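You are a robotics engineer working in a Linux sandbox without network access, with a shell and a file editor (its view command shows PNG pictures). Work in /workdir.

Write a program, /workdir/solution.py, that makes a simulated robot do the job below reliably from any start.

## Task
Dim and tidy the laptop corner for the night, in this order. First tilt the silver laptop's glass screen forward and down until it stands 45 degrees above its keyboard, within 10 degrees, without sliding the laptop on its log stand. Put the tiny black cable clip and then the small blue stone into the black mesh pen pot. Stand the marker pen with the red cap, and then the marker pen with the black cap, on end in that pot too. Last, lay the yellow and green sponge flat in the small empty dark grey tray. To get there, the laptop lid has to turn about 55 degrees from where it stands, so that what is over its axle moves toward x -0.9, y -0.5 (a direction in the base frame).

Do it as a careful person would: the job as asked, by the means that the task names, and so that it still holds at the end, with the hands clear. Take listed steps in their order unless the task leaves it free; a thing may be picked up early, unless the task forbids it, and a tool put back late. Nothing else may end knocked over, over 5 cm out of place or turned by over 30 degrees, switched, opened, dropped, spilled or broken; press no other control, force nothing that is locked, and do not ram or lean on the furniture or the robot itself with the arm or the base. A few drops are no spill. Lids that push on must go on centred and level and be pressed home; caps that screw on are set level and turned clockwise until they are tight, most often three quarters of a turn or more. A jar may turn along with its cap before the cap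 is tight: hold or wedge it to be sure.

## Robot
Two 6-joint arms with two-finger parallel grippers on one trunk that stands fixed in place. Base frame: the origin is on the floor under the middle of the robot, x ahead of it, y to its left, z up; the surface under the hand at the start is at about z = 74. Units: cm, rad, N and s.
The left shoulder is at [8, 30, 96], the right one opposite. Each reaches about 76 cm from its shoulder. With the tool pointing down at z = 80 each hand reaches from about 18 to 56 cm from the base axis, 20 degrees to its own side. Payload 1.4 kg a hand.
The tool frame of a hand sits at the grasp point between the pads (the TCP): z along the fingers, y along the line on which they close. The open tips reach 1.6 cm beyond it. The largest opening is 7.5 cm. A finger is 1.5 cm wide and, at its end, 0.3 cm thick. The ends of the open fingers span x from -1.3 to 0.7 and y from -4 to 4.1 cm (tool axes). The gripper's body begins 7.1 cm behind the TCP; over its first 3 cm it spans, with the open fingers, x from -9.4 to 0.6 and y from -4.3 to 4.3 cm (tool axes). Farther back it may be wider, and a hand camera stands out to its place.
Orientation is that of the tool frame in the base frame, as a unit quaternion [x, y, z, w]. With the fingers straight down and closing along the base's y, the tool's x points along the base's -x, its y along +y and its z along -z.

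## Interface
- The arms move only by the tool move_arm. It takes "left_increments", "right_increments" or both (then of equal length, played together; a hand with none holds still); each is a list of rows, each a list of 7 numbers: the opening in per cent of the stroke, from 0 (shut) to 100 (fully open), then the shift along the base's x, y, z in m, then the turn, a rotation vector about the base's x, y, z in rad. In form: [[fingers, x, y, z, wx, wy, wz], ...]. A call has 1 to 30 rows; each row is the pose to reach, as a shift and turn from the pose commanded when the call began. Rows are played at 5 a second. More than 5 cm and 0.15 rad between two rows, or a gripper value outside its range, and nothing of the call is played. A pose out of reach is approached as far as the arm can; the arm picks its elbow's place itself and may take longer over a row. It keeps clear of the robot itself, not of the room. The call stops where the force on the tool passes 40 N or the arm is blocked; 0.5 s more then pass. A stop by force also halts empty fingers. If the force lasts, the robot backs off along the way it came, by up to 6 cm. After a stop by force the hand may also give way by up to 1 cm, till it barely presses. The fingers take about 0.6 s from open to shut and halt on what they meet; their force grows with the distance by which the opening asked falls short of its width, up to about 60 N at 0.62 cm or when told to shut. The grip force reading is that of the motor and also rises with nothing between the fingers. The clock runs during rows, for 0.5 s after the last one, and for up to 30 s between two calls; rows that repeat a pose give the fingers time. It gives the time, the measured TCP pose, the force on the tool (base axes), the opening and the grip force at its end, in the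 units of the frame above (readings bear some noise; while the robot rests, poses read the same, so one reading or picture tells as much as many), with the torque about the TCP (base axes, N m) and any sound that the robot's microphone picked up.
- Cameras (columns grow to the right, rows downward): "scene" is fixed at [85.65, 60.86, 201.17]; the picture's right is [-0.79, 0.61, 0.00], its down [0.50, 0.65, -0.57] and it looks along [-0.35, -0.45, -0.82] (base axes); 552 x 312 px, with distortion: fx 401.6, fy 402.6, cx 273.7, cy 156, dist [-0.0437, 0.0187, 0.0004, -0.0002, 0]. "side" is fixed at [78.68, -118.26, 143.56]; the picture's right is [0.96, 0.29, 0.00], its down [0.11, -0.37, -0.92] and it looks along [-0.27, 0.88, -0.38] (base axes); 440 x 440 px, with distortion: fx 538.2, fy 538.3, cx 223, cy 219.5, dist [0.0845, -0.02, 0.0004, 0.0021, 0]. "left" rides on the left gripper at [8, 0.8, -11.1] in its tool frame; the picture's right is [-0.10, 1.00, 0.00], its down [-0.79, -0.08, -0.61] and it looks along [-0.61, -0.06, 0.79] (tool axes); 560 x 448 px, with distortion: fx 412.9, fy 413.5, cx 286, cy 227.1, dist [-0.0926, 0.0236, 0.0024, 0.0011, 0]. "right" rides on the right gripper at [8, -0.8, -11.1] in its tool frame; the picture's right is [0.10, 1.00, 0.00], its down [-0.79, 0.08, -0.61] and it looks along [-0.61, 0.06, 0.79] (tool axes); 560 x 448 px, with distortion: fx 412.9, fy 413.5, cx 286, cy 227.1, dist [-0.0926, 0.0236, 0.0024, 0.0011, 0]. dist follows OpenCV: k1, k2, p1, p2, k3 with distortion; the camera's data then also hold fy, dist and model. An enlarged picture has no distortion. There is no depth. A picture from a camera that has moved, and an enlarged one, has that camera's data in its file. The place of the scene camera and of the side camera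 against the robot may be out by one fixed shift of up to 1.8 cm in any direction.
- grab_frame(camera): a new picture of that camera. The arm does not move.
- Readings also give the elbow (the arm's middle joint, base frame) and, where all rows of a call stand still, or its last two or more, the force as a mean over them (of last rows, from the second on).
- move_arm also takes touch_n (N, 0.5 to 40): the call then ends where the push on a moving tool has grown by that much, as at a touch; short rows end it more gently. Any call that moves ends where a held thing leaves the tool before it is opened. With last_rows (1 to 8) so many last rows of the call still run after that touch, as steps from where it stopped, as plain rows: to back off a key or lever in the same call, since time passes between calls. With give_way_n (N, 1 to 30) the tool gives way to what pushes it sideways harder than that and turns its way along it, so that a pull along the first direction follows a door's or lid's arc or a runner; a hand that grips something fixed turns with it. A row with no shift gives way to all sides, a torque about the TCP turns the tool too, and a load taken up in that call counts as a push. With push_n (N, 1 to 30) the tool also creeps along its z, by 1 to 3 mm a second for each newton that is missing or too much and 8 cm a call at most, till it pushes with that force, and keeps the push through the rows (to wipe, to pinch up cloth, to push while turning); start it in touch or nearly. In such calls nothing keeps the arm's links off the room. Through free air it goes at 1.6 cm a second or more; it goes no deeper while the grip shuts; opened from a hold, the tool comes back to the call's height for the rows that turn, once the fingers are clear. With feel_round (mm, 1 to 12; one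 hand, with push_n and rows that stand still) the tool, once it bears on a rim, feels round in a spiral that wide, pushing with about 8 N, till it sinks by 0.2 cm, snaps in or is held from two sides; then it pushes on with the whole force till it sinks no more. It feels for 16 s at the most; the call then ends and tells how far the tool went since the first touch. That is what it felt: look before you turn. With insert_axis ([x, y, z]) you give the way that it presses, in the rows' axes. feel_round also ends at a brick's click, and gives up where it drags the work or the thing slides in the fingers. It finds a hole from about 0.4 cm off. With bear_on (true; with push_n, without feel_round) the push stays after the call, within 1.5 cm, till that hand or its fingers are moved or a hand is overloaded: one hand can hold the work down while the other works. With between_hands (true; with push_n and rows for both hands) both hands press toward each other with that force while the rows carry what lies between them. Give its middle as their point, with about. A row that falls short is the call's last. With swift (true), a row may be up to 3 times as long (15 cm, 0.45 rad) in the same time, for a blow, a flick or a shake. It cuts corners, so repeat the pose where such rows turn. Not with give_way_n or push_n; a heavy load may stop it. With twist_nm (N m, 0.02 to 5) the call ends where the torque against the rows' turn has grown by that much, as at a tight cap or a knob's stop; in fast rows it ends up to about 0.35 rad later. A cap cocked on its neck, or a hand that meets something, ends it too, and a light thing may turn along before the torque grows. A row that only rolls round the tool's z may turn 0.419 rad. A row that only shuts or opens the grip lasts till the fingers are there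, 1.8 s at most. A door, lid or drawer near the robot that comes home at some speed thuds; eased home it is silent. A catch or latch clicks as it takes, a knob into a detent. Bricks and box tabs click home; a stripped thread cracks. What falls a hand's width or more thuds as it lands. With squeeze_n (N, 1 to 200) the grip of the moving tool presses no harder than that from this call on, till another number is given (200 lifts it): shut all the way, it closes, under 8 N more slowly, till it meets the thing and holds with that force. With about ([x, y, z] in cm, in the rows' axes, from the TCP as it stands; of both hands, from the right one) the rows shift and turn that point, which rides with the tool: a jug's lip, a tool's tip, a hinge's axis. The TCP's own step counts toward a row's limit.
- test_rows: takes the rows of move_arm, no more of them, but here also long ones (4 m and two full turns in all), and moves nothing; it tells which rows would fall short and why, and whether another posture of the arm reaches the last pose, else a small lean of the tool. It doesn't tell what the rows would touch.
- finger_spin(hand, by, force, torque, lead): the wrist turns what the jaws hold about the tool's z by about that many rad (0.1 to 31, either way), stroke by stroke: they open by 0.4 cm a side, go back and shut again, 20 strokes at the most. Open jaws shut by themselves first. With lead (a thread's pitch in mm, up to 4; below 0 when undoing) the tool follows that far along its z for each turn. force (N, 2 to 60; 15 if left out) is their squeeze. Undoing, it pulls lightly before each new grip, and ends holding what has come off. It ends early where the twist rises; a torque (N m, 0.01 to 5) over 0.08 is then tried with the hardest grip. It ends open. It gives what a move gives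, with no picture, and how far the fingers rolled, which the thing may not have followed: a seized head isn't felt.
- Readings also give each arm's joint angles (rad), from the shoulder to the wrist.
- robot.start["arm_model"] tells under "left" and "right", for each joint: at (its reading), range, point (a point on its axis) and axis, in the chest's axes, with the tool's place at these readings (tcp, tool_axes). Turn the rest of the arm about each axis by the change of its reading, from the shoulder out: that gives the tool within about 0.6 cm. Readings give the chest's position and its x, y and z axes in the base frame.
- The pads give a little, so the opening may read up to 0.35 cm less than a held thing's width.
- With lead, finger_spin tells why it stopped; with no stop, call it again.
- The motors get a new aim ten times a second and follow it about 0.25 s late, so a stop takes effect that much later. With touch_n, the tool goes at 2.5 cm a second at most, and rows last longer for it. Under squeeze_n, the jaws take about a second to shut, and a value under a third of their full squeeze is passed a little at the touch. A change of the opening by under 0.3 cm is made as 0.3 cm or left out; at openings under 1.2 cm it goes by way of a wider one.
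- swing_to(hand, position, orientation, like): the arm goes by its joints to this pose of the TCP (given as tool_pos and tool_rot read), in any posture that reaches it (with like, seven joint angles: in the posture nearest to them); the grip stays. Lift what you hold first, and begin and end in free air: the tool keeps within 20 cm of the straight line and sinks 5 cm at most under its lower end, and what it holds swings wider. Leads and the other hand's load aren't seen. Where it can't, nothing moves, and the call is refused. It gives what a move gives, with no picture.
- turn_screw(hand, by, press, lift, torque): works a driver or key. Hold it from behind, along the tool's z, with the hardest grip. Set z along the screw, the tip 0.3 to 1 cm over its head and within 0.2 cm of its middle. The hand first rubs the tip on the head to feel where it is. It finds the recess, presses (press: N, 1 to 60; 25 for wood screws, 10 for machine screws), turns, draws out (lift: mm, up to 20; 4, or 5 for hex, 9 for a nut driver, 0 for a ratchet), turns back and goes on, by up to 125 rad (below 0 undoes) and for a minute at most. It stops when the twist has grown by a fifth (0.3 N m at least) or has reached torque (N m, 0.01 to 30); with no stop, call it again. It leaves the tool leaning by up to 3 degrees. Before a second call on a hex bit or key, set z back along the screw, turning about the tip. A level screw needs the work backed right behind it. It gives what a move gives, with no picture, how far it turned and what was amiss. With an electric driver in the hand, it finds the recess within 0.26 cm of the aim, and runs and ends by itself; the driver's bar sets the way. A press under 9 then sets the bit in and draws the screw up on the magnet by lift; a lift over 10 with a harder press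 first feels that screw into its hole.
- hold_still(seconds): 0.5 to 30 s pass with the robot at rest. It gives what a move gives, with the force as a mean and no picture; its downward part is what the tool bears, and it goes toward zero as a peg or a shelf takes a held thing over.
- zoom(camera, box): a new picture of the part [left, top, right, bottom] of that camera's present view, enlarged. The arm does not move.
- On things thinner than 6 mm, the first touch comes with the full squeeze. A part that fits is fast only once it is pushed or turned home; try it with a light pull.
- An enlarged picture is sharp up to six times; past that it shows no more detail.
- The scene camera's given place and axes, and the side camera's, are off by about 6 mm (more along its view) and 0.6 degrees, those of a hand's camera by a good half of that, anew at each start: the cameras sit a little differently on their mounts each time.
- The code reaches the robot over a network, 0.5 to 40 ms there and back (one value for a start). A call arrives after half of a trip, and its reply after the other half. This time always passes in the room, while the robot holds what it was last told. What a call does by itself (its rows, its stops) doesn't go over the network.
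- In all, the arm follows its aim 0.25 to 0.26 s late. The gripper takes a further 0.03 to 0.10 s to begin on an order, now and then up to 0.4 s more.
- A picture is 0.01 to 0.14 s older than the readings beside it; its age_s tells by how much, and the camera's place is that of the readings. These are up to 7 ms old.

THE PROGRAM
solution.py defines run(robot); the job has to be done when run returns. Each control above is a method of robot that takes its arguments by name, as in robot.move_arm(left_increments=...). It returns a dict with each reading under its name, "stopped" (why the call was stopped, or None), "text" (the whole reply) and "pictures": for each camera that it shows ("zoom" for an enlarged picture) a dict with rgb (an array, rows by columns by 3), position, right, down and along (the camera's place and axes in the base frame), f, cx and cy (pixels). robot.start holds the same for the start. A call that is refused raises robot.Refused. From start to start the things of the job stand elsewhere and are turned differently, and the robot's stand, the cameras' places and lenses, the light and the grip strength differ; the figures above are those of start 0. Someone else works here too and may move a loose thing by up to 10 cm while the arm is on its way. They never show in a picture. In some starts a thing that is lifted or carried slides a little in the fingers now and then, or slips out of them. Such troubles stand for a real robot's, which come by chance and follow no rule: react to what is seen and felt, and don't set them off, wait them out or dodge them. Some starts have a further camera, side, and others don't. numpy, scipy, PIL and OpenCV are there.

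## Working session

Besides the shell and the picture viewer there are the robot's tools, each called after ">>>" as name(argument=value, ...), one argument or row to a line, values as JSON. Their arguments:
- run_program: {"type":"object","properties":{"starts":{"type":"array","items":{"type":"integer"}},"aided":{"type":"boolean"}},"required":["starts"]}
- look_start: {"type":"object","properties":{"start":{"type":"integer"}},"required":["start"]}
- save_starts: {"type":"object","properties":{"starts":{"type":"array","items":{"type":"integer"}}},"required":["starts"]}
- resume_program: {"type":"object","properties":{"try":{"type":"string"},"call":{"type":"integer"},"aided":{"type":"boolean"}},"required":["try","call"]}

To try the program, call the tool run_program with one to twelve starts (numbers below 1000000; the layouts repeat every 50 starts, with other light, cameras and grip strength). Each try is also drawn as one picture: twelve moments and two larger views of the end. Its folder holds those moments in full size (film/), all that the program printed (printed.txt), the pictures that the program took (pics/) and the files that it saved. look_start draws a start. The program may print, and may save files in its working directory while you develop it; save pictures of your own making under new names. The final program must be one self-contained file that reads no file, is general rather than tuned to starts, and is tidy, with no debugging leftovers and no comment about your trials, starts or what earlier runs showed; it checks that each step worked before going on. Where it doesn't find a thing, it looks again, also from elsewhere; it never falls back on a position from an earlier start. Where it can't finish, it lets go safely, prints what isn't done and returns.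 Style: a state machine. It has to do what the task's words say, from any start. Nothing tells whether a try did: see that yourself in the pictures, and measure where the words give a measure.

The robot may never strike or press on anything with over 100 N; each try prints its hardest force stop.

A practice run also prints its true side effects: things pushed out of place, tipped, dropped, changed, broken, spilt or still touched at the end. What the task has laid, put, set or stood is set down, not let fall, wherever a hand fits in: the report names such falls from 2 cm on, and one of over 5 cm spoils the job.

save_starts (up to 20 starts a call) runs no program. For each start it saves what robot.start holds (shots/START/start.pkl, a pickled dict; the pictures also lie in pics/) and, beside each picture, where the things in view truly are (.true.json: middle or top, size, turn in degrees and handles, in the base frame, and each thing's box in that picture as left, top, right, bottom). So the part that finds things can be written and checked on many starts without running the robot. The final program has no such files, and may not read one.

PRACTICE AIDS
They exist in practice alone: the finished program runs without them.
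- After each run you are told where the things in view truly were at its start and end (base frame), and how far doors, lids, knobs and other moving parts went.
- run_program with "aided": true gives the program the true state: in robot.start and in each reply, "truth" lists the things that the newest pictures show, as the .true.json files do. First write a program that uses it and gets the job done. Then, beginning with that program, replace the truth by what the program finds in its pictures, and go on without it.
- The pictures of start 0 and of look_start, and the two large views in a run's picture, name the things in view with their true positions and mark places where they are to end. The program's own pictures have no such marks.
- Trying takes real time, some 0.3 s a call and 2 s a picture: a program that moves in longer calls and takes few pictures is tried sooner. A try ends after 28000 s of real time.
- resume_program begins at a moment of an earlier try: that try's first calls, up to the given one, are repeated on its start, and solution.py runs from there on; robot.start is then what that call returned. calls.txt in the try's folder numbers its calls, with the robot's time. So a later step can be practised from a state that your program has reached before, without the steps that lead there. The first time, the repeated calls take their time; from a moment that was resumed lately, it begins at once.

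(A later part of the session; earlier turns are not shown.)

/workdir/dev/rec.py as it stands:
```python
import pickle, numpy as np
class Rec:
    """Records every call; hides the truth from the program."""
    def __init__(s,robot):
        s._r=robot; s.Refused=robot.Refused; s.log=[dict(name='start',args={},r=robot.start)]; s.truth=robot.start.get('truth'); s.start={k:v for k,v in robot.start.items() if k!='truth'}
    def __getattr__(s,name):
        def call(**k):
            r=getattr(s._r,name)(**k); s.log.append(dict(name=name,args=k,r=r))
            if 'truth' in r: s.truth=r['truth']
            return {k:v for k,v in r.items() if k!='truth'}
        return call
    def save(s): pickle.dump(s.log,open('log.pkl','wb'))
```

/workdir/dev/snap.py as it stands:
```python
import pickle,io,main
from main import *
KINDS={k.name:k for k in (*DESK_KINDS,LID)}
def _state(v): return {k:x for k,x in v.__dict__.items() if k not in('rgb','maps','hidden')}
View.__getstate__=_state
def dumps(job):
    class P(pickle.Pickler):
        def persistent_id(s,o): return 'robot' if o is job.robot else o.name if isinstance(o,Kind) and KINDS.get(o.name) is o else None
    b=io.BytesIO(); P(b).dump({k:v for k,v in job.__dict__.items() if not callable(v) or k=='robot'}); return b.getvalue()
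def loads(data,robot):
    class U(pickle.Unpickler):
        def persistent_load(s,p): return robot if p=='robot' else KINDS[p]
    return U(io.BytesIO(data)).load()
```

```bash
cd /workdir && cat src/p6_job.py
```

```text
# -------------------------------------------------------------------------------------- job

def stance(x, y, z, heading, tilt):
    return shift(x, y, z) @ pointing(heading, tilt)


def down_to(pose, *heights):
    return [shift(z=height) @ pose for height in (*heights, 0)]


DESK_VIEWS = [stance(*values) for values in (
    (40, -28, 96, 0, 0.4), (40, -24, 100, 1.2, 0.4), (32, -44, 98, 0.8, -0.1), (26, -42, 95, 0.7, 0.3),
    (24, -30, 97, 0.2, 0), (22, -10, 98, 0.3, 0), (30, -22, 100, -0.7, 0.1), (32, -26, 100, -1.1, 0.3))]
FURTHER_DESK_VIEWS = [stance(*values) for values in (
    (46, -42, 96, -0.5, 0.2), (50, -30, 97, 0.3, 0.1), (46, -16, 98, 0.9, 0.1), (32, -8, 96, 1.0, 0.1),
    (26, -20, 94, 0.4, -0.3), (28, -44, 95, -0.8, -0.2))]
LID_VIEWS = {"right": [stance(28, -22, 106, 0.8, 1.1), stance(28, -10, 98, 0.9, 1.2), stance(32, -16, 98, 0.8, 1.2)],
             "left": [stance(32, 32, 98, 0, 1.0), stance(24, 26, 106, 0.4, 0.9), stance(32, 20, 98, 0.4, 1.1)]}
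REST = {"right": stance(28, -36, 98, 0, 0.2), "left": stance(24, 48, 98, 0.7, 0.2)}

LID_GOAL, LID_TOLERANCE = 45 * DEG, 6 * DEG
SQUEEZE = {CLIP: 15, STONE: 25, RED_MARKER: 25, BLACK_MARKER: 25, SPONGE: 2}
GRIP_WIDTH = {CLIP: (1.0, 3.0), STONE: (1.8, 3.8), RED_MARKER: (1.2, 2.3), BLACK_MARKER: (1.2, 2.3), SPONGE: (2.0, 7.0)}
STEPS = {LID: "tilt the laptop's screen to 45 degrees", CLIP: "put the cable clip into the pot",
         STONE: "put the blue stone into the pot", RED_MARKER: "stand the marker with the red cap in the pot",
         BLACK_MARKER: "stand the marker with the black cap in the pot", SPONGE: "lay the sponge in the tray"}
MOST_SETBACKS, MOST_STATES, MOST_PROBES = 8, 70, 5       # for each step
MOST_TIME = 1090.0


class State(Enum):
    SURVEY = auto()
    FIND_LID = auto()
    TILT_LID = auto()
    CHECK_LID = auto()
    SEARCH = auto()
    APPROACH = auto()
    GRASP = auto()
    AIM = auto()
    PUT_IN = auto()
    OFFER = auto()
    STAND = auto()
    LAY = auto()
    SET_DOWN = auto()
    CHECK_POT = auto()
    CHECK_TRAY = auto()
    RECOVER = auto()
    FINISH = auto()
    DONE = auto()


class Job:
    """The state machine. Each state is a method of the same name that returns the next state."""

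    def __init__(self, robot):
        self.robot = robot
        self.right, self.left = Arm(robot, "right"), Arm(robot, "left")
        self.scene = Scene([self.right, self.left])
        self.todo = list(STEPS)
        self.plan = None
        self.hold = None
        self.feet = {}                   # the end that each marker in the pot stands on
        self.lost = set()                # the things that have to be searched for
        self.released = False            # whether the thing was last seen in or over its place ...
        self.gone = False                # ... and has since been looked for all over the desk in vain
        self.watching = False            # whether the left hand has come to look at the pot
        self.setbacks = self.states = self.blind_looks = 0

    def run(self):
        state = State.SURVEY
        while state is not State.DONE:
            self.states += 1
            try:
                state = getattr(self, state.name.lower())()
            except (Setback, self.robot.Refused) as trouble:
                print(f"Setback in {state.name}: {trouble}")
                self.setbacks += 1
                state = State.DONE if state is State.FINISH else State.RECOVER
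            for view in self.scene.views:
                view.maps.clear()
            spent = self.setbacks > MOST_SETBACKS or self.states > MOST_STATES or self.right.time > MOST_TIME
            if spent and state is not State.DONE:
                state = State.FINISH
        for kind in self.todo:
            print(f"Not done: {STEPS[kind]}.")

    # Helpers

    @property
    def kind(self):
        return self.todo[0]

    @property
    def target(self):
        return TRAY if self.kind is SPONGE else POT

    @property
    def load(self):
        return self.hold.parts() if self.hold else ()

    def step_done(self):
        print(f"Done: {STEPS[self.todo.pop(0)]}.")
        self.released = self.gone = False
        self.lost.clear()
        self.setbacks = self.states = self.blind_looks = 0
        return State.APPROACH if self.todo else State.FINISH

    def lose(self, kind):
        self.lost.add(kind)
        return Setback(f"the {kind.name} is not where it was")

    def room(self, arm, *ignore):
        return Room(self.scene, arm, self.hold if arm is self.right else None, ignore)

    def go(self, arm, pose, *ignore):
        goal = arm.solve(pose)
        if goal is None:
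            raise Setback("a pose is out of reach")
        arm.follow(self.room(arm, *ignore).route(goal, max(arm.width, arm.opening)))

    def look(self, arm):
        picture = self.robot.grab_frame(camera=arm.side)["pictures"][arm.side]
        return View(arm, picture, self.load if arm is self.right else ())

    def tour(self, arm, poses):
        """Pictures from those of the poses that are clear, one after the other."""
        for pose in poses:
            if self.room(arm).gap([pose], arm.width) > 1.5:
                self.go(arm, pose)
                yield self.look(arm)

    def sight(self, kind):
        """Takes a picture, brings the scene up to date with it and returns a thing as it lies from the hand."""
        view = self.look(self.right)
        sighting = self.scene.observe(view, kind)
        if sighting:
            view.play[:] = 0
            view.reset()
            fit(sighting, [view], NEARBY)
        return sighting

    def inspect(self, kind):
        """Two pictures of the pot or the tray from different sides."""
        self.right.opening = STROKE
        poses = viewpoints(self.room(self.right, kind if kind is TRAY else None), self.scene.things[kind], STROKE)
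        views = list(self.tour(self.right, poses[:2]))
        if not views:
            raise Setback(f"the {kind.name} can't be looked at")
        return views

    def watch(self):
        """Takes the pot's place and the held marker's pose from the left hand's camera."""
        arm, scene, tool = self.left, self.scene, self.right.tool()
        if not self.watching:
            poses = watchpoints(self.room(arm), tool, self.hold)
            if not poses:
                raise Setback("the left hand has no view of the pot")
            arm.opening = STROKE
            self.go(arm, poses[3 * self.blind_looks % len(poses)])
        view = self.look(arm)
        if not self.watching:
            self.watching = True
            scene.align(view)
            view.play[:] = 0
            view.reset()
        for part in hand_parts(self.right.width):
            view.hide(apply(tool, part))
        pot = scene.things[POT].copy()
        quality = fit_rim(pot, [view], 3.0)
        print("pot", round(quality, 2), pot.state[:3] - scene.things[POT].state[:3], end=" ")
        hold = find_held(view, tool, self.hold)
        if hold is None or quality < 0.7 * SURE:
            self.blind_looks += 1
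            raise Setback("the left camera does not show the marker over the pot")
        self.hold, scene.things[POT] = hold, pot

    def park(self):
        if self.watching:
            self.go(self.left, REST["left"])
            self.watching = False

    def way_in(self):
        """The poses that take the held marker along the planned way."""
        middle = self.scene.things[POT].state[:3]
        return [standing_pose(self.hold, self.plan.heading, middle + foot, lean) for foot, lean in self.plan.way]

    def let_go(self, opening, retreat):
        """Opens the fingers where they are and withdraws them by this vector."""
        self.right.grip(opening)
        self.hold = None
        self.right.slide(shift(*retreat) @ self.right.tool(), pace=1.5)

    def let_go_of_sponge(self):
        """A fingertip that rubs up the sponge's side catches in it. So the hand begins to rise, which makes
        it swerve a little, before the fingers open."""
        self.right.slide(shift(z=0.9) @ self.right.tool(), pace=0.5)
        self.let_go(STROKE, 2.8 * UP)

    # The lid

    def survey(self):
        self.left.opening = 0
        self.left.slide(placed(self.left.tool(), np.array([26, self.left.tool()[1, 3], 95])))
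        self.scene.survey(list(self.tour(self.right, DESK_VIEWS)))
        return State.FIND_LID

    def find_lid(self):
        for arm in (self.right, self.left):
            arm.opening = 0
            sightings = (self.scene.find_lid(view) for view in self.tour(arm, LID_VIEWS[arm.side]))
            if not list(islice(filter(None, sightings), 2)):
                raise Setback(f"the {arm.side} camera does not show the laptop's screen")
        return State.TILT_LID

    def tilt_lid(self):
        arm, lid = self.left, self.scene.things[LID]
        poses = plan_tilting(self.room(arm, LID), lid, LID_GOAL + DEG)
        if poses is None:
            raise Setback("the lid is out of reach")
        self.go(arm, poses[0])
        arm.slide(poses[0], within=0.7)
        if arm.lower(poses[1], within=0.7) > 1.5:
            raise Setback("the fingers did not get behind the lid")
        try:
            arm.follow([arm.solve(pose) for pose in poses[2:-1]], pace=1.0)
        finally:
            edge = apply(arm.tool(), HOOK) - lid.state[:3]
            self.scene.things[LID] = Thing(LID, np.r_[lid.state[:4], np.arctan2(edge[2], edge @ toward(lid.state[3]))])
        arm.slide(poses[-1])
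        self.go(arm, REST["left"])
        return State.CHECK_LID

    def check_lid(self):
        angles = (self.scene.measure_lid(view) for view in self.tour(self.right, LID_VIEWS["right"][::-1]))
        angle = next(filter(None, angles), None)
        if angle is None:
            raise Setback("the laptop's screen does not show")
        print(f"The screen stands at {angle / DEG:.0f} degrees.")
        if angle > LID_GOAL + LID_TOLERANCE:
            raise Setback("the lid is not yet far enough down")
        return self.step_done() if angle > LID_GOAL - 10 * DEG else State.FINISH

    # Taking a thing

    def search(self):
        """Looks over the desk, near the hand first, till it has found what is lost."""
        arm, scene, views = self.right, self.scene, []
        then = State.AIM if self.hold else State.CHECK_POT if self.released and POT in self.lost else State.APPROACH
        self.lost |= {POT, TRAY, self.kind if then is State.APPROACH else POT} - scene.things.keys()
        if not self.hold:
            arm.opening = STROKE
        hidden = hand_mask(arm, arm.opening, self.load)
        near = np.r_[ring(4, 6, DESK), ring(10, 12, DESK)] + arm.tool()[:3, 3] * [1, 1, 0]
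        poses = sorted(DESK_VIEWS, key=lambda pose: -share_in_view(arm, pose, hidden, near))
        for view in self.tour(arm, poses + FURTHER_DESK_VIEWS):
            if scene.observe(view, POT):
                self.lost.discard(POT)
            views.append(view)
            if len(views) % 2 == 0:
                self.lost = scene.renew(self.lost, views)
                if not self.lost:
                    return then
        if self.lost == {self.kind} and self.released and self.target is POT:
            self.gone = True
            return State.CHECK_POT
        self.setbacks += 3
        raise Setback("not to be found: " + ", ".join(kind.name for kind in self.lost))

    def approach(self):
        arm, kind = self.right, self.kind
        if not {kind, POT, TRAY} <= self.scene.things.keys():
            return State.SEARCH
        thing = self.scene.things[kind].copy()
        plan = self.plan = plan_grasp(self.scene, arm, thing)[0]
        if plan is None:
            self.lost.add(kind)
            raise Setback(f"there is no way to take the {kind.name}")
        arm.opening = plan.opening
        grip = invert(thing.pose) @ plan.pose
        for pose in (*viewpoints(self.room(arm, kind), thing, plan.opening, like=plan.pose)[:1], None):
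            self.go(arm, shift(z=HOVER) @ plan.pose if pose is None else pose)
            sighting = self.sight(kind)
            if sighting is None:
                self.scene.failures.append(plan.pose)
                raise self.lose(kind)
            if sighting.distance(thing) > 1.2:
                return State.APPROACH
            sighting.state[2] = thing.state[2]
            if kind is STONE:
                sighting.state[3] = thing.state[3]
            plan.pose = sighting.pose @ grip
        return State.GRASP

    def grasp(self):
        arm, plan, kind = self.right, self.plan, self.kind
        if arm.descend(down_to(plan.pose, 4.0, 2.2)) > 0.8:
            self.scene.failures.append(plan.pose)
            raise Setback(f"the fingers did not get round the {kind.name}")
        missed = invert(arm.tool()) @ plan.pose
        arm.grip(0, squeeze_n=SQUEEZE[kind])
        narrowest, widest = GRIP_WIDTH[kind]
        if not narrowest < arm.width < widest:
            arm.grip(plan.opening)
            raise Setback(f"the fingers missed the {kind.name}")
        self.hold = Hold(kind, missed @ plan.hold.pose, plan.hold.foot, arm.width)
        self.released = False
        del self.scene.things[kind]
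        arm.slide(shift(z=HOVER) @ plan.pose, pace=1.5)
        return State.AIM

    # Placing it

    def aim(self):
        """Makes sure where the pot or the tray is."""
        arm, target = self.right, self.scene.things[self.target]
        plan = plan_placing(self.scene, arm, self.hold)
        if plan is None:
            return State.SET_DOWN
        like = plan.pose if self.kind is SPONGE else None
        poses = viewpoints(self.room(arm, self.target if like is not None else None), target, arm.width, self.load, like)
        for pose in poses[:2]:
            self.go(arm, pose)
            sighting = self.sight(self.target)
            if sighting:
                self.scene.things[self.target] = resting(self.target, sighting.pose)
                return State.LAY if self.kind is SPONGE else State.OFFER if self.kind in MARKERS else State.PUT_IN
        raise self.lose(self.target)

    def put_in(self):
        arm, pot = self.right, self.scene.things[POT].copy()
        plan = plan_placing(self.scene, arm, self.hold)
        if plan is None:
            return State.SET_DOWN
        above = (DESK + POT_HEIGHT + 3 - apply(plan.pose, (0, 0, TIP))[2]) * UP
        self.go(arm, shift(*above) @ plan.pose)
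        self.released = True
        sighting = self.sight(POT)
        if sighting is None and self.setbacks == 0 or sighting and sighting.distance(pot) > 1.5:
            raise Setback("the pot does not show under the hand")
        pose = shift(*((sighting or pot).state - pot.state)[:2]) @ plan.pose
        if arm.descend(down_to(pose, above[2] - 1.3, above[2] - 2.6), within=0.5) >= 1.0 or arm.width < self.hold.width - 0.6:
            self.scene.failures.append(pose)
            raise Setback(f"the {self.kind.name} did not get into the pot")
        self.let_go(plan.opening, above)
        arm.grip(0)
        if arm.width > 0.5:
            self.hold = replace(self.plan.hold, width=arm.width)
            raise Setback(f"the {self.kind.name} stayed in the fingers")
        return State.CHECK_POT

    def offer(self):
        """Holds the marker over the pot, till the left camera shows it there as planned."""
        plan = self.plan = plan_placing(self.scene, self.right, self.hold)
        if plan is None:
            return State.SET_DOWN
        planned = self.way_in()[0]
        self.go(self.right, planned)
        self.released = True
        self.watch()
        way = self.way_in()
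        clear = self.room(self.right).gap(way, plan.opening, landing=True) > 0
        return State.STAND if clear and np.linalg.norm(difference(planned, way[0])) < 1.2 else State.OFFER

    def stand(self):
        arm, scene, plan = self.right, self.scene, self.plan
        *way, inward, upright = self.way_in()
        arm.slide(way[1])
        arm.descend(way[2:], within=0.9)
        short = (arm.tool() - way[-1])[2, 3]
        print("short", round(short, 2), "spot", plan.way[-3][0], "lean", plan.way[-1][1], "score", round(plan.score, 1))
        if short > 3.2 or short > 1.0 and len(scene.blocked) < MOST_PROBES:
            arm.slide(way[0], pace=2.0)
            if short > 3.2:
                scene.failures.append(plan.pose)
                raise Setback(f"the {self.kind.name} did not get into the pot")
            scene.blocked.append(plan.way[-3][0][:2])
            return State.OFFER
        arm.slide(inward, within=0.4, pace=0.8)
        arm.lower(upright, within=0.4)
        self.feet[self.kind] = self.hold.foot
        ends = apply(arm.tool(), self.hold.ends())
        print("ends", (ends - scene.things[POT].state[:3]).ravel())
        retreat, room = (ends[1] - ends[0]) * 0.45, self.room(arm)
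        roomy = (opening for opening in (6.0, 5.0, 4.2) if room.gap(down_to(arm.tool(), 3), opening, landing=True) > 0.8)
        scene.standing[self.kind] = np.linspace(*ends, 18) - scene.things[POT].state[:3]
        scene.make_way(plan.way[-1][0][:2])
        self.let_go(next(roomy, plan.opening), retreat)
        self.park()
        return State.CHECK_POT

    def lay(self):
        arm = self.right
        plan = plan_placing(self.scene, arm, self.hold)
        if plan is None:
            return State.SET_DOWN
        self.go(arm, shift(z=HOVER) @ plan.pose, TRAY)
        if arm.descend(down_to(plan.pose, 4.4, 3.0, 1.7), within=0.3) > 0.7:
            raise Setback("the sponge did not get into the tray")
        hold, seated = self.hold, arm.tool()
        self.let_go_of_sponge()
        sponge = search_tray([self.look(arm)], self.scene.things[TRAY])
        if sponge and sponge.state[2] > DESK + TRAY_FLOOR + 1.5:
            arm.slide(seated, pace=1.5)
            self.hold = hold
            raise Setback("the sponge hangs on a finger")
        arm.slide(shift(z=HOVER) @ seated)
        return State.CHECK_TRAY

    def set_down(self):
        """Puts the held thing on a bare part of the desk, where it can be taken in a better way."""
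        arm, hold = self.right, self.hold
        self.park()
        plans = plan_setting_down(self.room(arm), hold)
        if not plans:
            raise Setback("there is no bare place on the desk")
        rests = [(plan, resting(hold.kind, plan.pose @ hold.pose)) for plan in plans]
        handy = (rest for rest in rests if plan_grasp(self.scene, arm, rest[1])[1])
        plan, thing = next(handy, rests[0])
        self.go(arm, shift(z=HOVER) @ plan.pose)
        arm.descend(down_to(plan.pose, 3.5, 1.5), within=0.3)
        if hold.kind is SPONGE:
            self.let_go_of_sponge()
        else:
            self.let_go(plan.opening, HOVER * UP)
        self.scene.things[hold.kind] = thing
        return State.APPROACH

    # Checks

    def check_pot(self):
        scene, kind, views = self.scene, self.kind, self.inspect(POT)
        pot = scene.things[POT].copy()
        if fit(pot, views, NEARBY) < 0.8 * SURE:
            raise self.lose(POT)
        scene.things[POT] = pot.copy()
        if kind in MARKERS:
            for marker, foot in self.feet.items():
                quality, points = search_standing(marker, foot, views, pot)
                print("standing", marker.name, round(quality, 2), points[[0, -1]] - pot.state[:3])
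                if quality > 0.45:
                    scene.standing[marker] = points - pot.state[:3]
                    for view in views:
                        view.hide((points[:, None] + disc(0.6, 0, 0)).reshape(-1, 3))
            inside = kind in self.feet and quality > 0.45
        else:
            scene.lying = search_pot_floor(views, pot, kind is STONE)
            print("lying", {k.name: v for k, v in scene.lying.items()})
            inside = kind in scene.lying
        for view in views:
            view.hide(apply(pot.pose, POT.points))
        if not (inside and kind in MARKERS) and scene.find(kind, views):
            raise Setback(f"the {kind.name} lies beside the pot")
        return self.step_done() if inside or self.gone else State.SEARCH

    def check_tray(self):
        views, tray = self.inspect(TRAY), self.scene.things[TRAY].copy()
        sponge = search_tray(views, tray)
        if sponge is None:
            raise Setback("the sponge does not show in the tray")
        bulk = apply(sponge.pose, LAID_SPONGES[-1].points)
        for view in views:
            view.hide(bulk)
        refine(tray, views, (12, 7, 4), NEARBY)
        corners = np.abs(apply(invert(tray.pose), bulk)[:, :2])
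        print("sponge", corners.max(axis=0), tray.state - self.scene.things[TRAY].state)
        if abs(sponge.state[4]) < 0.1 and np.all(corners < np.array(TRAY_INSIDE) / 2 + 0.5):
            return self.step_done()
        self.scene.things[SPONGE] = Thing(SPONGE, (*sponge.state[:3], sponge.state[3] - np.pi / 2, 0), "not sponge")
        self.setbacks += 1
        return State.APPROACH

    # Setbacks and the end

    def recover(self):
        """Lifts the hands clear and takes stock."""
        for arm in (self.left, self.right):
            if self.room(arm).clearance(arm.joints, arm.width) < 1.0:
                arm.slide(shift(z=HOVER) @ arm.tool(), pace=2.0)
        self.park()
        if self.kind is LID:
            if LID not in self.scene.things or self.scene.things[LID].state[4] > 80 * DEG:
                return State.FIND_LID
            self.go(self.left, REST["left"])
            return State.TILT_LID if self.scene.things[LID].state[4] > LID_GOAL + LID_TOLERANCE else State.CHECK_LID
        if self.hold:
            self.right.grip(0, squeeze_n=SQUEEZE[self.kind])
            if self.right.width < GRIP_WIDTH[self.kind][0]:
                self.hold = None
        if self.lost or not (self.hold or self.kind in self.scene.things):
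            return State.SEARCH
        return State.AIM if self.hold else State.APPROACH

    def finish(self):
        if self.hold:
            self.set_down()
        for arm in (self.right, self.left):
            self.go(arm, REST[arm.side])
        return State.DONE


def run(robot):
    cv2.setNumThreads(1)
    Job(robot).run()
```

```bash
cd /workdir && cat src/p1_geometry.py src/p2_arm.py src/p4_scene.py
```

```text
"""Dim and tidy the laptop corner for the night.

The left hand tilts the laptop's lid. The right hand then puts the clip and the stone into the
pen pot, stands the two markers in it and lays the sponge in the tray.

Things are found by fitting their outlines in the pictures of the hand cameras. All pictures are
adjusted together with the errors of the arms' joints, so the arms calibrate themselves as they
look. A state machine (class Job) runs the steps and checks each before it goes on.

Lengths are in cm, angles in rad; a pose is a 4 x 4 matrix in the base frame.
"""
from dataclasses import dataclass, replace
from enum import Enum, auto
from functools import lru_cache
from itertools import islice, product

import cv2
import numpy as np
from scipy import fft
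from scipy.optimize import least_squares
from scipy.spatial.transform import Rotation

DEG = np.pi / 180
UP = np.array([0.0, 0.0, 1.0])
DESK = 74.0


# --------------------------------------------------------------------------------- geometry

def turn(x=0.0, y=0.0, z=0.0):
    """The pose that turns by this rotation vector."""
    pose = np.eye(4)
    pose[:3, :3] = cv2.Rodrigues(np.array([x, y, z], float))[0]
    return pose


def shift(x=0.0, y=0.0, z=0.0):
    """The pose that shifts by this vector."""
    pose = np.eye(4)
    pose[:3, 3] = x, y, z
    return pose


def apply(pose, points):
    return np.asarray(points, float) @ pose[:3, :3].T + pose[:3, 3]


def invert(pose):
    back = np.eye(4)
    back[:3, :3] = pose[:3, :3].T
    back[:3, 3] = -pose[:3, 3] @ pose[:3, :3]
    return back


def placed(pose, point, at=(0, 0, 0)):
    """The pose with the same orientation whose local point `at` lies on `point`."""
    return shift(*(point - apply(pose, at))) @ pose


def difference(start, end):
    """The shift and the rotation vector, in base axes, that lead from one pose to another."""
    rotation = Rotation.from_matrix(end[:3, :3] @ start[:3, :3].T)
    return np.r_[end[:3, 3] - start[:3, 3], rotation.as_rotvec()]


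def moved(pose, step):
    """The pose after such a shift and rotation vector."""
    return placed(turn(*step[3:]) @ pose, pose[:3, 3] + step[:3])


def wrapped(angle, period=2 * np.pi):
    return (angle + period / 2) % period - period / 2


def toward(heading):
    return np.array([np.cos(heading), np.sin(heading), 0.0])


def derivative(pose_of, values):
    """How a pose shifts and turns with each of the values that it depends on (6 x n)."""
    pose, step = pose_of(values), 1e-3
    columns = [difference(pose, pose_of(values + step * unit)) for unit in np.eye(len(values))]
    return np.array(columns).T / step


def pointing(heading, tilt=0.0, roll=0.0):
    """Fingers down, then tilted toward a heading, then rolled about their own direction."""
    return turn(z=heading) @ turn(y=np.pi - tilt) @ turn(z=roll)


def slab(length, width, radius, bottom, top, x=0.0, steps=4):
    """The corner points of a box with rounded upright edges."""
    ring = [(x + sx * (length / 2 - radius) + radius * np.cos(angle),
             sy * (width / 2 - radius) + radius * np.sin(angle))
            for quarter, (sx, sy) in enumerate(((1, 1), (-1, 1), (-1, -1), (1, -1)))
            for angle in (quarter + np.linspace(0, 1, steps)) * np.pi / 2]
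    return np.array([(*point, z) for z in (bottom, top) for point in ring])


def disc(radius, bottom, top):
    return slab(2 * radius, 2 * radius, radius, bottom, top, steps=8)


def ring(radius, count, height=0.0):
    """Evenly spread points on a level circle."""
    angles = np.linspace(0, 2 * np.pi, count, endpoint=False)
    return np.c_[radius * np.cos(angles), radius * np.sin(angles), np.full(count, height)]


def rod(start, end, radius, height):
    """Points round both ends of a cylinder that lies along x."""
    angles = np.linspace(0, 2 * np.pi, 16, endpoint=False)
    return np.array([(x, radius * np.cos(a), height + radius * np.sin(a))
                     for x in (start, end) for a in angles])


# ------------------------------------------------------------------------------------- arms

UPPER_ARM, FOREARM, WRIST, ELBOW_BEND = 26.4, 25.22, 7.39, 0.2402
WRIST_TO_TCP = np.array([4.36, 0.0, 16.65])
JOINT_LOW = np.array([-2.5, -1.45, 0.36, -1.49, -1.49, -2.03])
JOINT_HIGH = np.array([2.5, 2.0, 2.95, 1.49, 1.49, 2.03])
STRETCHED = 0.62                     # with the elbow straighter than this, the hand strays by centimetres
STROKE = 7.5
TOUCH = 18.0                         # N; the joints' friction alone reads nearly as much
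TIP = 1.6
# Sections through a finger in tool axes: z, x of its hollow edge, thickness. Its straight edge
# lies at FINGER_EDGE.
FINGER = ((TIP, -0.75, 0.3), (0.5, -1.7, 0.6), (-1.5, -3.4, 1.0), (-3.5, -5.5, 1.6),
          (-4.6, -7.2, 2.0), (-5.4, -9.7, 2.4), (-7.1, -9.7, 2.5))
FINGER_EDGE = 0.7

# How far an arm may be expected to differ from its readings.
JOINT_OFFSET = np.array([0.6, 0.6, 0.6, 2.5, 2.5, 2.5]) * DEG
JOINT_SAG = np.array([0.0, 0.005, 0.008, 0.03, 0.03, 0.0]) * DEG      # per cm of the hand's lever
JOINT_PLAY = 0.15 * DEG
BASE_SHIFT, MOUNT_TURN, MOUNT_SHIFT = 0.5, 0.4 * DEG, 0.4
ARM_ERRORS = 21
JOINT_LAG = np.array([0.2, 0.6, 0.38, 0.32, 0.28, 0.25]) * DEG         # how far friction holds a joint back


@lru_cache(maxsize=None)
def hand_spheres(width, sign):
    """Spheres (x, y, z, radius) in tool axes that fill the fingers, the gripper's body and its camera."""
    heights, edges, thicknesses = np.array(FINGER[::-1]).T
    spheres = []
    for z in (1.35, 0.6, -0.3, -1.3, -2.5, -3.8, -5.0, -6.3):
        edge, radius = np.interp(z, heights, edges), np.interp(z, heights, thicknesses) / 2
        across = np.linspace(edge + radius, FINGER_EDGE - radius, int((FINGER_EDGE - edge) / 1.8) + 2)
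        spheres += [(x, side * (width / 2 + radius), z, radius) for x in across for side in (-1, 1)]
    spheres += [(x, y, -8.6, 1.7) for x in (-8, -5.6, -3.2, -0.8) for y in (-3, 0, 3)]
    spheres += [(-WRIST_TO_TCP[0], 0, z, 3.6) for z in (-12, -15)]
    spheres += [(x, -0.8 * sign, -12.6, 1.2) for x in (0, 2.5, 5)] + [(8.3, -0.8 * sign, -12.9, 2.1)]
    return np.array(spheres)


class Setback(Exception):
    """A step did not go as planned; the state machine decides what to do about it."""


class Obstructed(Setback):
    """A move was stopped by a force."""


class Arm:
    """One arm: its kinematics, corrected by the errors found so far, and its moves."""

    def __init__(self, robot, side):
        self.robot, self.side = robot, side
        self.sign = 1 if side == "right" else -1
        self.base = np.array([6.0, -30.0 * self.sign, 96.0])
        self.errors = np.zeros(ARM_ERRORS)
        self.opening = STROKE
        self.lag = np.zeros(6)
        self.read(robot.start)
        self.home = self.joints
        self.home_place = self.nominal(self.home)[:3, 3]
        picture = robot.start["pictures"][side]
        camera = shift(*picture["position"])
        axes = np.array([picture["right"], picture["down"], picture["along"]]).T
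        camera[:3, :3] = Rotation.from_matrix(axes).as_matrix()
        self.mount = invert(self.nominal(self.home)) @ camera
        self.lens = np.array([[picture["f"], 0, picture["cx"]],
                              [0, picture.get("fy", picture["f"]), picture["cy"]], [0, 0, 1]])
        self.picture_size = picture["rgb"].shape[:2]
        self.mount_leeway = MOUNT_SHIFT
        self.base_shift = np.zeros(3)
        self.desk_colour = np.array([140.0, 138.0, 128.0])

    def read(self, reply):
        angles = reply[self.side + "_joint angles"]
        self.joints = np.array([self.sign * angles[0], angles[1], angles[3], angles[4],
                                self.sign * (angles[5] - np.pi / 2), self.sign * angles[6]])
        self.width = reply[self.side + "_width"]
        self.time = reply["time"]

    def links(self, joints):
        """The frames of the six joints by the drawing, from the shoulder out."""
        pan = shift(*self.base) @ turn(z=joints[0])
        shoulder = pan @ shift(x=2.0) @ turn(y=joints[1])
        elbow = shoulder @ shift(z=UPPER_ARM) @ turn(y=joints[2] - ELBOW_BEND)
        pitch = elbow @ shift(z=FOREARM) @ turn(y=joints[3] + ELBOW_BEND)
        yaw = pitch @ shift(z=WRIST) @ turn(x=joints[4])
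        return pan, shoulder, elbow, pitch, yaw, yaw @ turn(z=joints[5])

    def nominal(self, joints):
        """The tool's pose by the drawing, as the robot reads it."""
        return self.links(joints)[-1] @ shift(*WRIST_TO_TCP)

    def slack(self, joints, errors):
        """By how much the joints truly differ from their readings."""
        links = self.links(joints)
        hand = apply(links[-1], (0, 0, 8))
        levers = np.zeros(6)
        for index, axis in ((1, 1), (2, 1), (3, 1), (4, 0)):
            (ax, ay), (dx, dy) = links[index][:2, axis], hand[:2] - links[index][:2, 3]
            levers[index] = ay * dx - ax * dy
        return JOINT_OFFSET * errors[:6] + JOINT_SAG * levers * errors[6:12]

    def drift(self, errors):
        """The shift of the whole arm; its readings are about right in the home pose."""
        home = self.nominal(self.home + self.slack(self.home, errors))[:3, 3]
        return self.home_place - home + BASE_SHIFT * errors[12:15]

    def calibrate(self, errors):
        self.errors, self.base_shift = errors, self.drift(errors)

    def tool(self, joints=None, play=0.0, errors=None):
        """The tool's true pose at these readings (the present ones if none are given)."""
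        joints = self.joints if joints is None else joints
        drift = self.base_shift if errors is None else self.drift(errors)
        slack = self.slack(joints, self.errors if errors is None else errors)
        return shift(*drift) @ self.nominal(joints + slack + JOINT_PLAY * play)

    def camera_mount(self, errors=None):
        """The camera's true pose in tool axes."""
        errors = self.errors if errors is None else errors
        return shift(*self.mount_leeway * errors[18:21]) @ turn(*MOUNT_TURN * errors[15:18]) @ self.mount

    def solve(self, pose):
        """The readings at which the tool truly has this pose, or None if it is out of reach."""
        wrist = apply(pose, -WRIST_TO_TCP) - self.base - self.base_shift
        pan = np.arctan2(wrist[1], wrist[0])
        axes = turn(z=-pan) @ pose
        pitch = np.arctan2(axes[0, 2], axes[2, 2]) % (2 * np.pi)
        out = np.hypot(wrist[0], wrist[1]) - 2.0 - WRIST * np.sin(pitch)
        high = wrist[2] - WRIST * np.cos(pitch)
        cosine = (out ** 2 + high ** 2 - UPPER_ARM ** 2 - FOREARM ** 2) / (2 * UPPER_ARM * FOREARM)
        if abs(cosine) > 1:
            return None
        bend = np.arccos(cosine)
        lift = np.arctan2(out, high) - np.arctan2(FOREARM * np.sin(bend), UPPER_ARM + FOREARM * cosine)
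        joints = np.array([pan, lift, bend + ELBOW_BEND, pitch - lift - bend - ELBOW_BEND,
                           -np.arcsin(np.clip(axes[1, 2], -1, 1)), np.arctan2(axes[1, 0], axes[1, 1])])
        if np.any(joints < JOINT_LOW - 0.15) or np.any(joints > JOINT_HIGH + 0.15):
            return None
        joints = joints - self.slack(joints, self.errors)
        return joints if np.all(joints > JOINT_LOW) and np.all(joints < JOINT_HIGH) else None

    def skin(self, joints, width):
        """Spheres (x, y, z, radius) that fill the hand, from the fingertips back, and the forearm."""
        links = self.links(joints + self.slack(joints, self.errors))
        hand = hand_spheres(round(width, 1), self.sign)
        tool = links[-1] @ shift(*WRIST_TO_TCP)
        elbow, wrist = links[2][:3, 3], links[3][:3, 3]
        forearm = [links[4][:3, 3], *np.linspace(wrist, elbow, 6)]
        return np.r_[np.c_[apply(tool, hand[:, :3]) + self.base_shift, hand[:, 3]],
                     np.c_[forearm + self.base_shift, np.full(len(forearm), 4.0)]]

    def straight(self, start, end):
        """The joint path of a straight move between two poses, or None if it is out of reach."""
        step = difference(start, end)
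        count = int(max(np.linalg.norm(step[:3]) / 2.5, np.linalg.norm(step[3:]) / 0.1)) + 1
        path = [self.solve(moved(start, step * k / count)) for k in range(1, count + 1)]
        return None if any(joints is None for joints in path) else path

    def subdivide(self, start, path, pace):
        """The joint path in steps that move the tool by no more than `pace` each."""
        steps = []
        for end in path:
            probes = [self.nominal(start + t * (end - start)) for t in np.linspace(0, 1, 5)]
            moves = np.array([difference(a, b) for a, b in zip(probes, probes[1:])]) * 4
            count = int(max(np.linalg.norm(moves[:, :3], axis=1).max() / pace,
                            np.linalg.norm(moves[:, 3:], axis=1).max() / 0.1, np.abs(end - start).max() / 0.12)) + 1
            steps += [start + (end - start) * k / count for k in range(1, count + 1)]
            start = end
        return steps

    def play(self, poses, **options):
        """One call of move_arm through these poses of the drawing."""
        here = self.nominal(self.joints)
        rows = [[100 * self.opening / STROKE, *difference(here, pose) * [.01, .01, .01, 1, 1, 1]]
                for pose in poses]
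        reply = self.robot.move_arm(**{self.side + "_increments": np.array(rows).tolist()}, **options)
        self.read(reply)
        if reply["stopped"]:
            raise (Obstructed if "force" in reply["stopped"] else Setback)(reply["stopped"])

    def follow(self, path, pace=3.0, **options):
        """Moves along a joint path, each joint led by as much as it lags. It eases into the end and waits
        there till the arm has come to rest."""
        while path:
            steps = self.subdivide(self.joints, path, pace)
            steps, path = [self.joints] + steps[:26], steps[26:]
            lags = [self.lag]
            for step in np.diff(steps, axis=0):
                lags.append(np.clip(lags[-1] + 6 * step, -JOINT_LAG, JOINT_LAG))
            aims = np.array(steps) + [lags[1], *lags[1:]] - self.lag
            self.lag = lags[-1]
            self.play([self.nominal(aim) for aim in (*aims[:-1], 0.3 * aims[-2] + 0.7 * aims[-1], *[aims[-1]] * 3)], **options)
            if min(joints[2] for joints in steps) < STRETCHED + 0.05:
                self.read(self.robot.hold_still(seconds=1.5))

    def slide(self, pose, within=None, pace=2.5, **options):
        """Moves the tool straight to a pose and, if asked, corrects it till it is within so many cm."""
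        for _ in range(4 if within else 1):
            path = self.straight(self.tool(), pose)
            if path is None:
                raise Setback("a pose is out of reach")
            self.follow(path, pace, **options)
            if within and np.linalg.norm(self.tool()[:3, 3] - pose[:3, 3]) < within:
                return

    def lower(self, pose, within=0.3, pace=1.2):
        """Slides gently to a pose and tells by how much it fell short. Where something is in the way,
        it takes back the strain that the soft joints have built up."""
        strain, short = np.zeros(6), 1.7
        for _ in range(4):
            try:
                self.slide(pose, pace=pace, touch_n=TOUCH)
                strain += difference(self.tool(), pose)
            except Obstructed:
                strain[:] = 0
            before, short = short, np.linalg.norm(self.tool()[:3, 3] - pose[:3, 3])
            if short < within or short > max(0.6, before - 0.2):
                break
        if short > max(within, 0.6):
            self.slide(moved(self.tool(), -0.7 * strain))
        return short

    def descend(self, poses, within=0.2):
        """Lowers through these poses, each of which corrects the error at the one before, and tells by how
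        much it fell short of the last."""
        if all(self.lower(pose, within=0.9, pace=1.6) < 0.9 for pose in poses[:-1]):
            return self.lower(poses[-1], within)
        return max(1.0, np.linalg.norm(self.tool()[:3, 3] - poses[-1][:3, 3]))

    def grip(self, opening, **options):
        self.opening = float(np.clip(opening, 0, STROKE))
        self.play([self.nominal(self.joints)] * 4, **options)


# ------------------------------------------------------------------------------------ scene

SURE = 0.55                          # the match from which a thing counts as seen
NEARBY = np.array([1.0, 1.0, 0.1, 0.3, 1e-3])


class Scene:
    """What all the pictures tell together: where the things are and how the arms err."""

    def __init__(self, arms):
        self.arms = arms
        self.views = []
        self.things = {}
        self.lying = {}                  # where the clip and the stone lie, from the pot's middle
        self.standing = {}               # points along the markers in the pot, from its middle
        self.blocked = []                # spots at which a marker did not reach the pot's floor
        self.failures = []               # tool poses in which something went wrong
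        self.bare = np.zeros(MAP_X.shape, bool)       # the cells of the map in which the desk has been seen
        self.clutter = np.full(MAP_X.shape, 99.0, np.float32)

    def attach(self, thing, view, sighting):
        """Counts the edges round a sighting in one picture as those of this thing."""
        view.outlines[thing] = view.outline(sighting, 3)

    def adjust(self, scales=(6, 3, 2)):
        """Fits the arms' errors, each picture's joint play and all things to all edges seen."""
        views = [view for view in self.views if view.outlines]
        things = list(dict.fromkeys(thing for view in views for thing in view.outlines))
        sizes = [ARM_ERRORS] * len(self.arms) + [6] * len(views) + [5] * len(things)
        slots = dict(zip([*self.arms, *views, *things], np.split(np.arange(sum(sizes)), np.cumsum(sizes))))
        stiffness = np.concatenate([np.ones(sum(sizes) - 5 * len(things))] + [t.leeway ** -2.0 for t in things])
        for scale in scales:
            strain = np.concatenate([arm.errors for arm in self.arms] + [view.play for view in views]
                                    + [thing.state - thing.expected for thing in things])
            matrix, pull = np.diag(stiffness), stiffness * strain
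            for view in views:
                for thing, outline in view.outlines.items():
                    errors, by_state, by_camera = view.misfit(outline, thing)
                    rows = np.c_[by_camera @ view.motion, by_state]
                    slot = np.r_[slots[view.arm], slots[view], slots[thing]]
                    weighted = rows.T * weights(errors, scale)
                    matrix[np.ix_(slot, slot)] += weighted @ rows
                    pull[slot] += weighted @ errors
            step = -np.linalg.solve(matrix, pull)
            for arm in self.arms:
                arm.calibrate(arm.errors + step[slots[arm]])
            for thing in things:
                thing.state += step[slots[thing]]
            for view in views:
                view.play += step[slots[view]]
            for view in self.views:
                view.camera = view.locate(np.r_[view.arm.errors, view.play])

    def survey(self, views):
        """Calibrates an arm on the plainest things in its pictures, then finds all things in them."""
        find_fingertips(views)
        self.views += views
        for kind in (SPONGE, TRAY, POT, RED_MARKER, STONE):
            finds = [(view, sighting) for view in views
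                     for quality, sighting in search(kind, [view], most=2) if quality > SURE]
            groups = [[(view, other) for view, other in finds if sighting.resembles(other)] for _, sighting in finds]
            group = max(groups, key=len, default=[])
            if len(group) > 1:
                thing = group[0][1].copy()
                for view, sighting in group:
                    sighting.state[3] = thing.state[3] + wrapped(sighting.state[3] - thing.state[3], kind.period)
                    self.attach(thing, view, sighting)
        self.adjust((200, 60, 20, 8, 4, 2, 2))
        for view in views:
            view.outlines.clear()
        self.map_clutter(views)
        for kind in DESK_KINDS:
            self.find(kind, views)
        self.adjust()
        self.map_clutter(views)

    def renew(self, kinds, views):
        """Finds these things anew, wherever they are now; returns those that the pictures do not show.
        The black marker is found before the clip, which its cap resembles."""
        sought = [kind for kind in DESK_KINDS if kind in kinds or kind is BLACK_MARKER and CLIP in kinds]
        earlier = {kind: self.things.pop(kind) for kind in sought if kind in self.things}
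        self.map_clutter(views)
        near = {kind: earlier.get(kind) for kind in (POT, TRAY)}
        missing = {kind for kind in sought if self.find(kind, views, near.get(kind)) is None} & kinds
        self.things = {**earlier, **self.things}
        self.adjust()
        self.map_clutter(views)
        return missing

    def observe(self, view, wanted=None):
        """Adds a picture; returns the wanted thing as it shows it, if that is about where it was."""
        self.views.append(view)
        sightings = {kind: self.confirm(kind, view, kind in (wanted, POT)) for kind in DESK_KINDS}
        self.adjust((4, 2))
        return sightings.get(wanted)

    def find(self, kind, views, near=None):
        """Searches these pictures for a thing, if asked only near where it was, and takes note of what it finds."""
        others = [thing for other, thing in self.things.items() if other not in (kind, LID)]
        for quality, thing in search(kind, views):
            taken = any(other.covers(thing.state[:3], 0.3) for other in others)
            if quality > SURE and self.lies_free(thing) and not taken and thing.distance(near or thing) < 14:
                self.things[kind] = thing
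                for view in views:
                    self.confirm(kind, view)
                return thing
        return None

    def lies_free(self, thing):
        """Whether there is bare desk round a thing, as there is not round a key or a knot that looks like it."""
        length, width, _ = thing.kind.size
        around = np.vstack([slab(length + 2 * gap, width + 2 * gap, width / 2 + gap, 0, 0, steps=7) for gap in (1.2, 2.2)])
        return np.mean(self.from_clutter(apply(thing.pose, around)) > 0) > 0.4

    def confirm(self, kind, view, follow=False):
        """The thing as this picture shows it, if it shows it where it was; to follow it, also a little way off."""
        thing = self.things.get(kind)
        if thing is None or view.sees(thing) < (0.25 if follow else 0.6):
            return None
        sighting = thing.copy()
        seen = fit(sighting, [view], NEARBY) > SURE * (0.6 if kind in MARKERS and follow else 0.9)
        if seen and (follow or sighting.distance(thing) < 1.0):
            if sighting.distance(thing) > 1.0:
                thing = self.things[kind] = sighting.copy()
            if thing.cue is None:
                self.attach(thing, view, sighting)
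        if kind is POT and (seen or view.sees(thing) < 0.6):
            view.hide(apply(thing.pose, kind.points))
        return sighting if seen else None

    def align(self, view):
        """Calibrates an arm on the pot, if this picture shows it."""
        pot = self.things[POT].copy()
        sightings = [Thing(POT, pot.state + [0, 0, lift, 0, 0]) for lift in (0, -1.2, 1.2)]
        quality, sighting = max(((fit_rim(seed, [view], 4.0), seed) for seed in sightings), key=lambda find: find[0])
        print("align", round(quality, 2), sighting.state[:3] - pot.state[:3])
        if quality > 0.7 * SURE:
            pot.leeway = np.array([0.1, 0.1, 0.03, 1.0, 1e-3])
            self.views.append(view)
            self.attach(pot, view, sighting)
            self.adjust((100, 30, 10, 4, 2))

    def find_lid(self, view):
        """The lid as this picture shows it, or None."""
        quality, sighting = search_lid(view)
        if quality < SURE:
            return None
        self.views.append(view)
        self.attach(self.things.setdefault(LID, sighting.copy()), view, sighting)
        view.reset()
        self.adjust((100, 30, 10, 4, 2))
        return sighting

    def measure_lid(self, view):
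        """The lid's angle in this picture, or None."""
        seeds = [Thing(LID, np.r_[self.things[LID].state[:4], angle]) for angle in np.arange(15, 115, 5) * DEG]
        fits = [refine(seed, [view], (14, 7, 4), np.array([0.7, 0.7, 0.7, 0.03, 0.1])) for seed in seeds]
        lid = max(fits, key=lambda fit: match(fit, [view]))
        if match(lid, [view]) < SURE:
            return None
        self.things[LID].state[4] = lid.state[4]
        return lid.state[4]

    def make_way(self, foot):
        """Takes note that a marker's foot has slid to this place in the pot and has pushed aside what lay there."""
        self.blocked.clear()
        for kind, spot in self.lying.items():
            self.lying[kind] = foot + (spot - foot) * max(1, (kind.size[1] / 2 + 1.1) / np.linalg.norm(spot - foot))

    def map_clutter(self, views):
        """Finds, for each cell, how far it is from anything that is neither bare desk nor a known thing."""
        values, shown = from_above(views, "desk", DESK)
        known = np.zeros(MAP_X.shape, np.uint8)
        for kind, thing in self.things.items():
            if kind is not LID:
                corners = apply(thing.pose, slab(*kind.size[:2], 0.5, 0, 0))[:, :2]
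                cv2.fillConvexPoly(known, hull(cells_at(corners)).astype(np.int32), 1)
        self.bare |= ((values * shown).max(axis=0) > 0.5) | (cv2.dilate(known, round_brush(7)) > 0)
        bare = cv2.morphologyEx(self.bare.astype(np.uint8), cv2.MORPH_CLOSE, round_brush(3))
        _, labels = cv2.connectedComponents(cv2.morphologyEx(bare, cv2.MORPH_OPEN, round_brush(4)))
        desk = labels == np.bincount(labels.ravel(), labels.ravel() > 0).argmax()
        front = MAP_X[0, np.argmax(desk.sum(axis=0) > 20 / CELL)]
        free = (desk | (MAP_X < front + 1)).astype(np.uint8)
        self.clutter = CELL * (cv2.distanceTransform(free, cv2.DIST_L2, 3)
                               - cv2.distanceTransform(1 - free, cv2.DIST_L2, 3))

    def from_clutter(self, points):
        """How far these points are from clutter, as seen from above; below 0 within it."""
        return sample(self.clutter, np.clip(cells_at(points), 0, np.array(MAP_X.shape[::-1]) - 1))
```

```bash
cd /workdir && cat runs/032_start14/trace.txt | tail -75; cat dev/wrap.py
```

```text
[0 t0] survey [17 t28] find_lid [26 t61] tilt_lid [33 t61] check_lid The screen stands at 44 degrees.
Done: tilt the laptop's screen to 45 degrees.
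[35 t104] approach Setback in APPROACH: the cable clip is not where it was
[39 t113] recover [39 t113] search [43 t122] approach [47 t132] grasp [52 t144] aim [54 t148] put_in [62 t166] check_pot lying {'cable clip': array([-2.4,  0.2])}
Done: put the cable clip into the pot.
[66 t174] approach [71 t190] grasp [76 t202] aim [78 t209] put_in [86 t228] check_pot lying {'blue stone': array([0.4, 0.4]), 'cable clip': array([-2.4,  0.4])}
Done: put the blue stone into the pot.
[90 t236] approach [94 t249] grasp [99 t261] aim [101 t265] offer align 0.88 [ 0.   -1.28  0.  ]
pot 0.88 [ 0.11 -0.32  0.  ] held 0.93 [-0.38  0.01  0.19  0.01  0.01]
[105 t270] stand short 0.29 spot [-1.4  -2.42  0.4 ] lean [-0.24 -0.41  9.4 ] score 6.1
ends [-0.82 -1.43  0.61 -1.21 -2.08 14.03]
[119 t306] check_pot standing marker with the red cap 0.67 [[-0.48 -2.    0.8 ]
 [ 0.19 -1.86 13.42]]
Done: stand the marker with the red cap in the pot.
[123 t326] approach [127 t343] grasp [132 t355] aim [135 t366] offer align 0.88 [-0.05 -0.54  0.  ]
pot 0.87 [ 0.   -0.32  0.  ] held 0.86 [ 0.03 -0.11  0.12  0.    0.  ]
[138 t372] stand short 2.52 spot [-1.4   2.42  0.4 ] lean [-0.56  0.97  9.4 ] score 3.5
[148 t402] offer pot 0.87 [0.75 0.16 0.  ] held 0.91 [ 0.08 -0.16  0.06  0.01  0.01]
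[150 t405] stand short 2.54 spot [0.  2.8 0.4] lean [0.   1.12 9.4 ] score 1.4
[160 t427] offer pot 0.85 [0.43 0.26 0.  ] held 0.83 [ 0.44 -0.04  0.08  0.    0.  ]
[162 t433] stand short 2.93 spot [1.4  2.42 0.4 ] lean [0.24 0.41 9.4 ] score 1.1
[171 t452] offer pot 0.76 [0.91 0.42 0.  ] held 0.68 [ 0.01 -0.07  0.23  0.01  0.05]
[173 t457] offer pot 0.77 [0. 0. 0.] held 0.71 [-0.03 -0.03  0.23  0.01  0.02]
[175 t463] stand short 1.93 spot [-1.98  1.98  0.4 ] lean [-0.34  0.34  9.4 ] score -0.3
[186 t489] offer pot 0.83 [ 0.05 -0.05  0.  ] held 0.97 [ 0.09  0.12  0.08  0.01 -0.06]
[188 t495] stand short 17.23 spot [2.42 1.4  0.4 ] lean [0.97 0.56 9.4 ] score -1.0
Setback in STAND: the marker with the black cap did not get into the pot
[192 t502] recover [194 t509] aim [196 t517] offer align 0.85 [ 1.81 -1.6  -1.2 ]
pot 0.83 [-0.11 -0.32  0.  ] held 0.83 [-0.45 -0.05 -0.49  0.01 -0.03]
[200 t527] stand short 2.61 spot [2.7  0.72 0.4 ] lean [0.46 0.12 9.4 ] score -1.4
[210 t562] offer pot 0.89 [1.02 0.05 0.  ] held 0.84 [ 0.18  0.03  0.37 -0.05 -0.17]
[212 t568] offer pot 0.9 [0. 0. 0.] held 0.88 [ 0.12  0.27 -0.51 -0.    0.14]
[214 t575] stand short 2.72 spot [-0.72  2.7   0.4 ] lean [-0.29  1.08  9.4 ] score -0.8
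Setback in STAND: stopped in row 6 (right hand): the arm was blocked; the commanded pose is now the measured one
[228 t606] recover [232 t618] aim [234 t627] offer Setback in OFFER: the left hand has no view of the pot
[235 t636] recover [236 t638] aim [238 t646] offer Setback in OFFER: the left hand has no view of the pot
[239 t653] recover [240 t655] aim [242 t662] offer Setback in OFFER: the left hand has no view of the pot
[243 t670] recover [244 t672] aim [246 t679] offer Setback in OFFER: the left hand has no view of the pot
[247 t687] recover [248 t689] aim [250 t697] offer Setback in OFFER: the left hand has no view of the pot
[251 t705] recover [252 t707] aim [254 t714] offer Setback in OFFER: the left hand has no view of the pot
[255 t722] recover [256 t724] aim [258 t732] offer Setback in OFFER: the left hand has no view of the pot
[259 t740] finish [259 t740] set_down Not done: stand the marker with the black cap in the pot.
Not done: lay the sponge in the tray.
import sys,time,traceback,pickle,os,json,zlib; sys.path[:0]=['/workdir','/workdir/dev']
import numpy as np, main
from main import *
from rec import Rec
import snap
np.set_printoptions(precision=2,suppress=True,linewidth=170)
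RESUME=None
STOP=None
EXP=None
def run(robot):
    import resource; print({k:v for k,v in os.environ.items() if 'THREAD' in k},cv2.getNumThreads()); cv2.setNumThreads(1); R=Rec(robot); t0=time.process_time(); first=None
    if RESUME:
        first,data=pickle.load(open(f'/workdir/runs/{RESUME[0]}/snaps.pkl','rb'))[RESUME[1]][0]
        job=Job.__new__(Job); R.log[0]['origin']=RESUME
        job.__dict__.update(Job(Rec(type('R',(),dict(Refused=robot.Refused,start=pickle.load(open(f'/workdir/runs/{RESUME[0]}/start.pkl','rb')))))).__dict__)
        job.__dict__.update(snap.loads(zlib.decompress(data),R)); job.survey=lambda:State[(RESUME[2] or first).upper()]
        for v in job.scene.views: v.maps={}
        R.log[0]['r']={**{k:v for k,v in pickle.load(open(f'/workdir/runs/{RESUME[0]}/start.pkl','rb')).items() if k=='pictures'},**R.log[0]['r']}
        pickle.dump(pickle.load(open(f'/workdir/runs/{RESUME[0]}/start.pkl','rb')),open('start.pkl','wb'))
    else: job=Job(R); pickle.dump(robot.start,open('start.pkl','wb'))
    snaps={}; base=RESUME[1] if RESUME else 0
    def traced(name):
        f=getattr(job,name)
        def g():
            if name==STOP or STOP=='sponge' and job.todo[:1]==[SPONGE]: job.todo=[]; return State.DONE
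            print(f'[{base+len(R.log)-1} t{job.right.time:.0f}] {name}',end=' ' if QUIET else '\n')
            snaps.setdefault(base+len(R.log)-1,[]).append((name,zlib.compress(snap.dumps(job),1)))
            R.log[-1].setdefault('states',[]).append(name); return f()
        setattr(job,name,g)
    QUIET=True
    for s in State:
        if s is not State.DONE: traced(s.name.lower())
    look=job.look
    def look2(arm):
        v=look(arm); h=job.hold
        R.log[-1]['ctx']=dict(side=arm.side,errors=arm.errors.copy(),mount=arm.mount,leeway=arm.mount_leeway,hold=h and (h.kind.name,h.pose,h.foot,h.width),tool=job.right.tool(),rwidth=job.right.width,watching=job.watching,things={k.name:t.state.copy() for k,t in job.scene.things.items()})
        return v
    job.look=look2
    if EXP: exec(open("/workdir/dev/"+EXP).read(),dict(globals(),job=job))
    out=sys.stdout; sys.stdout=open('trace.txt','w')
    try: job.run()
    except Exception: print(traceback.format_exc())
    finally: sys.stdout.close(); sys.stdout=out; print(''.join(l[l.find('Setback'):] if 'Setback' in l else l for l in open('trace.txt') if 'Setback' in l or 'Not done' in l or 'Error' in l),end=''); print('cpu',round(time.process_time()-t0),'calls',len(R.log),'MB',resource.getrusage(0).ru_maxrss>>10); R.save(); pickle.dump(snaps,open('snaps.pkl','wb'))
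```

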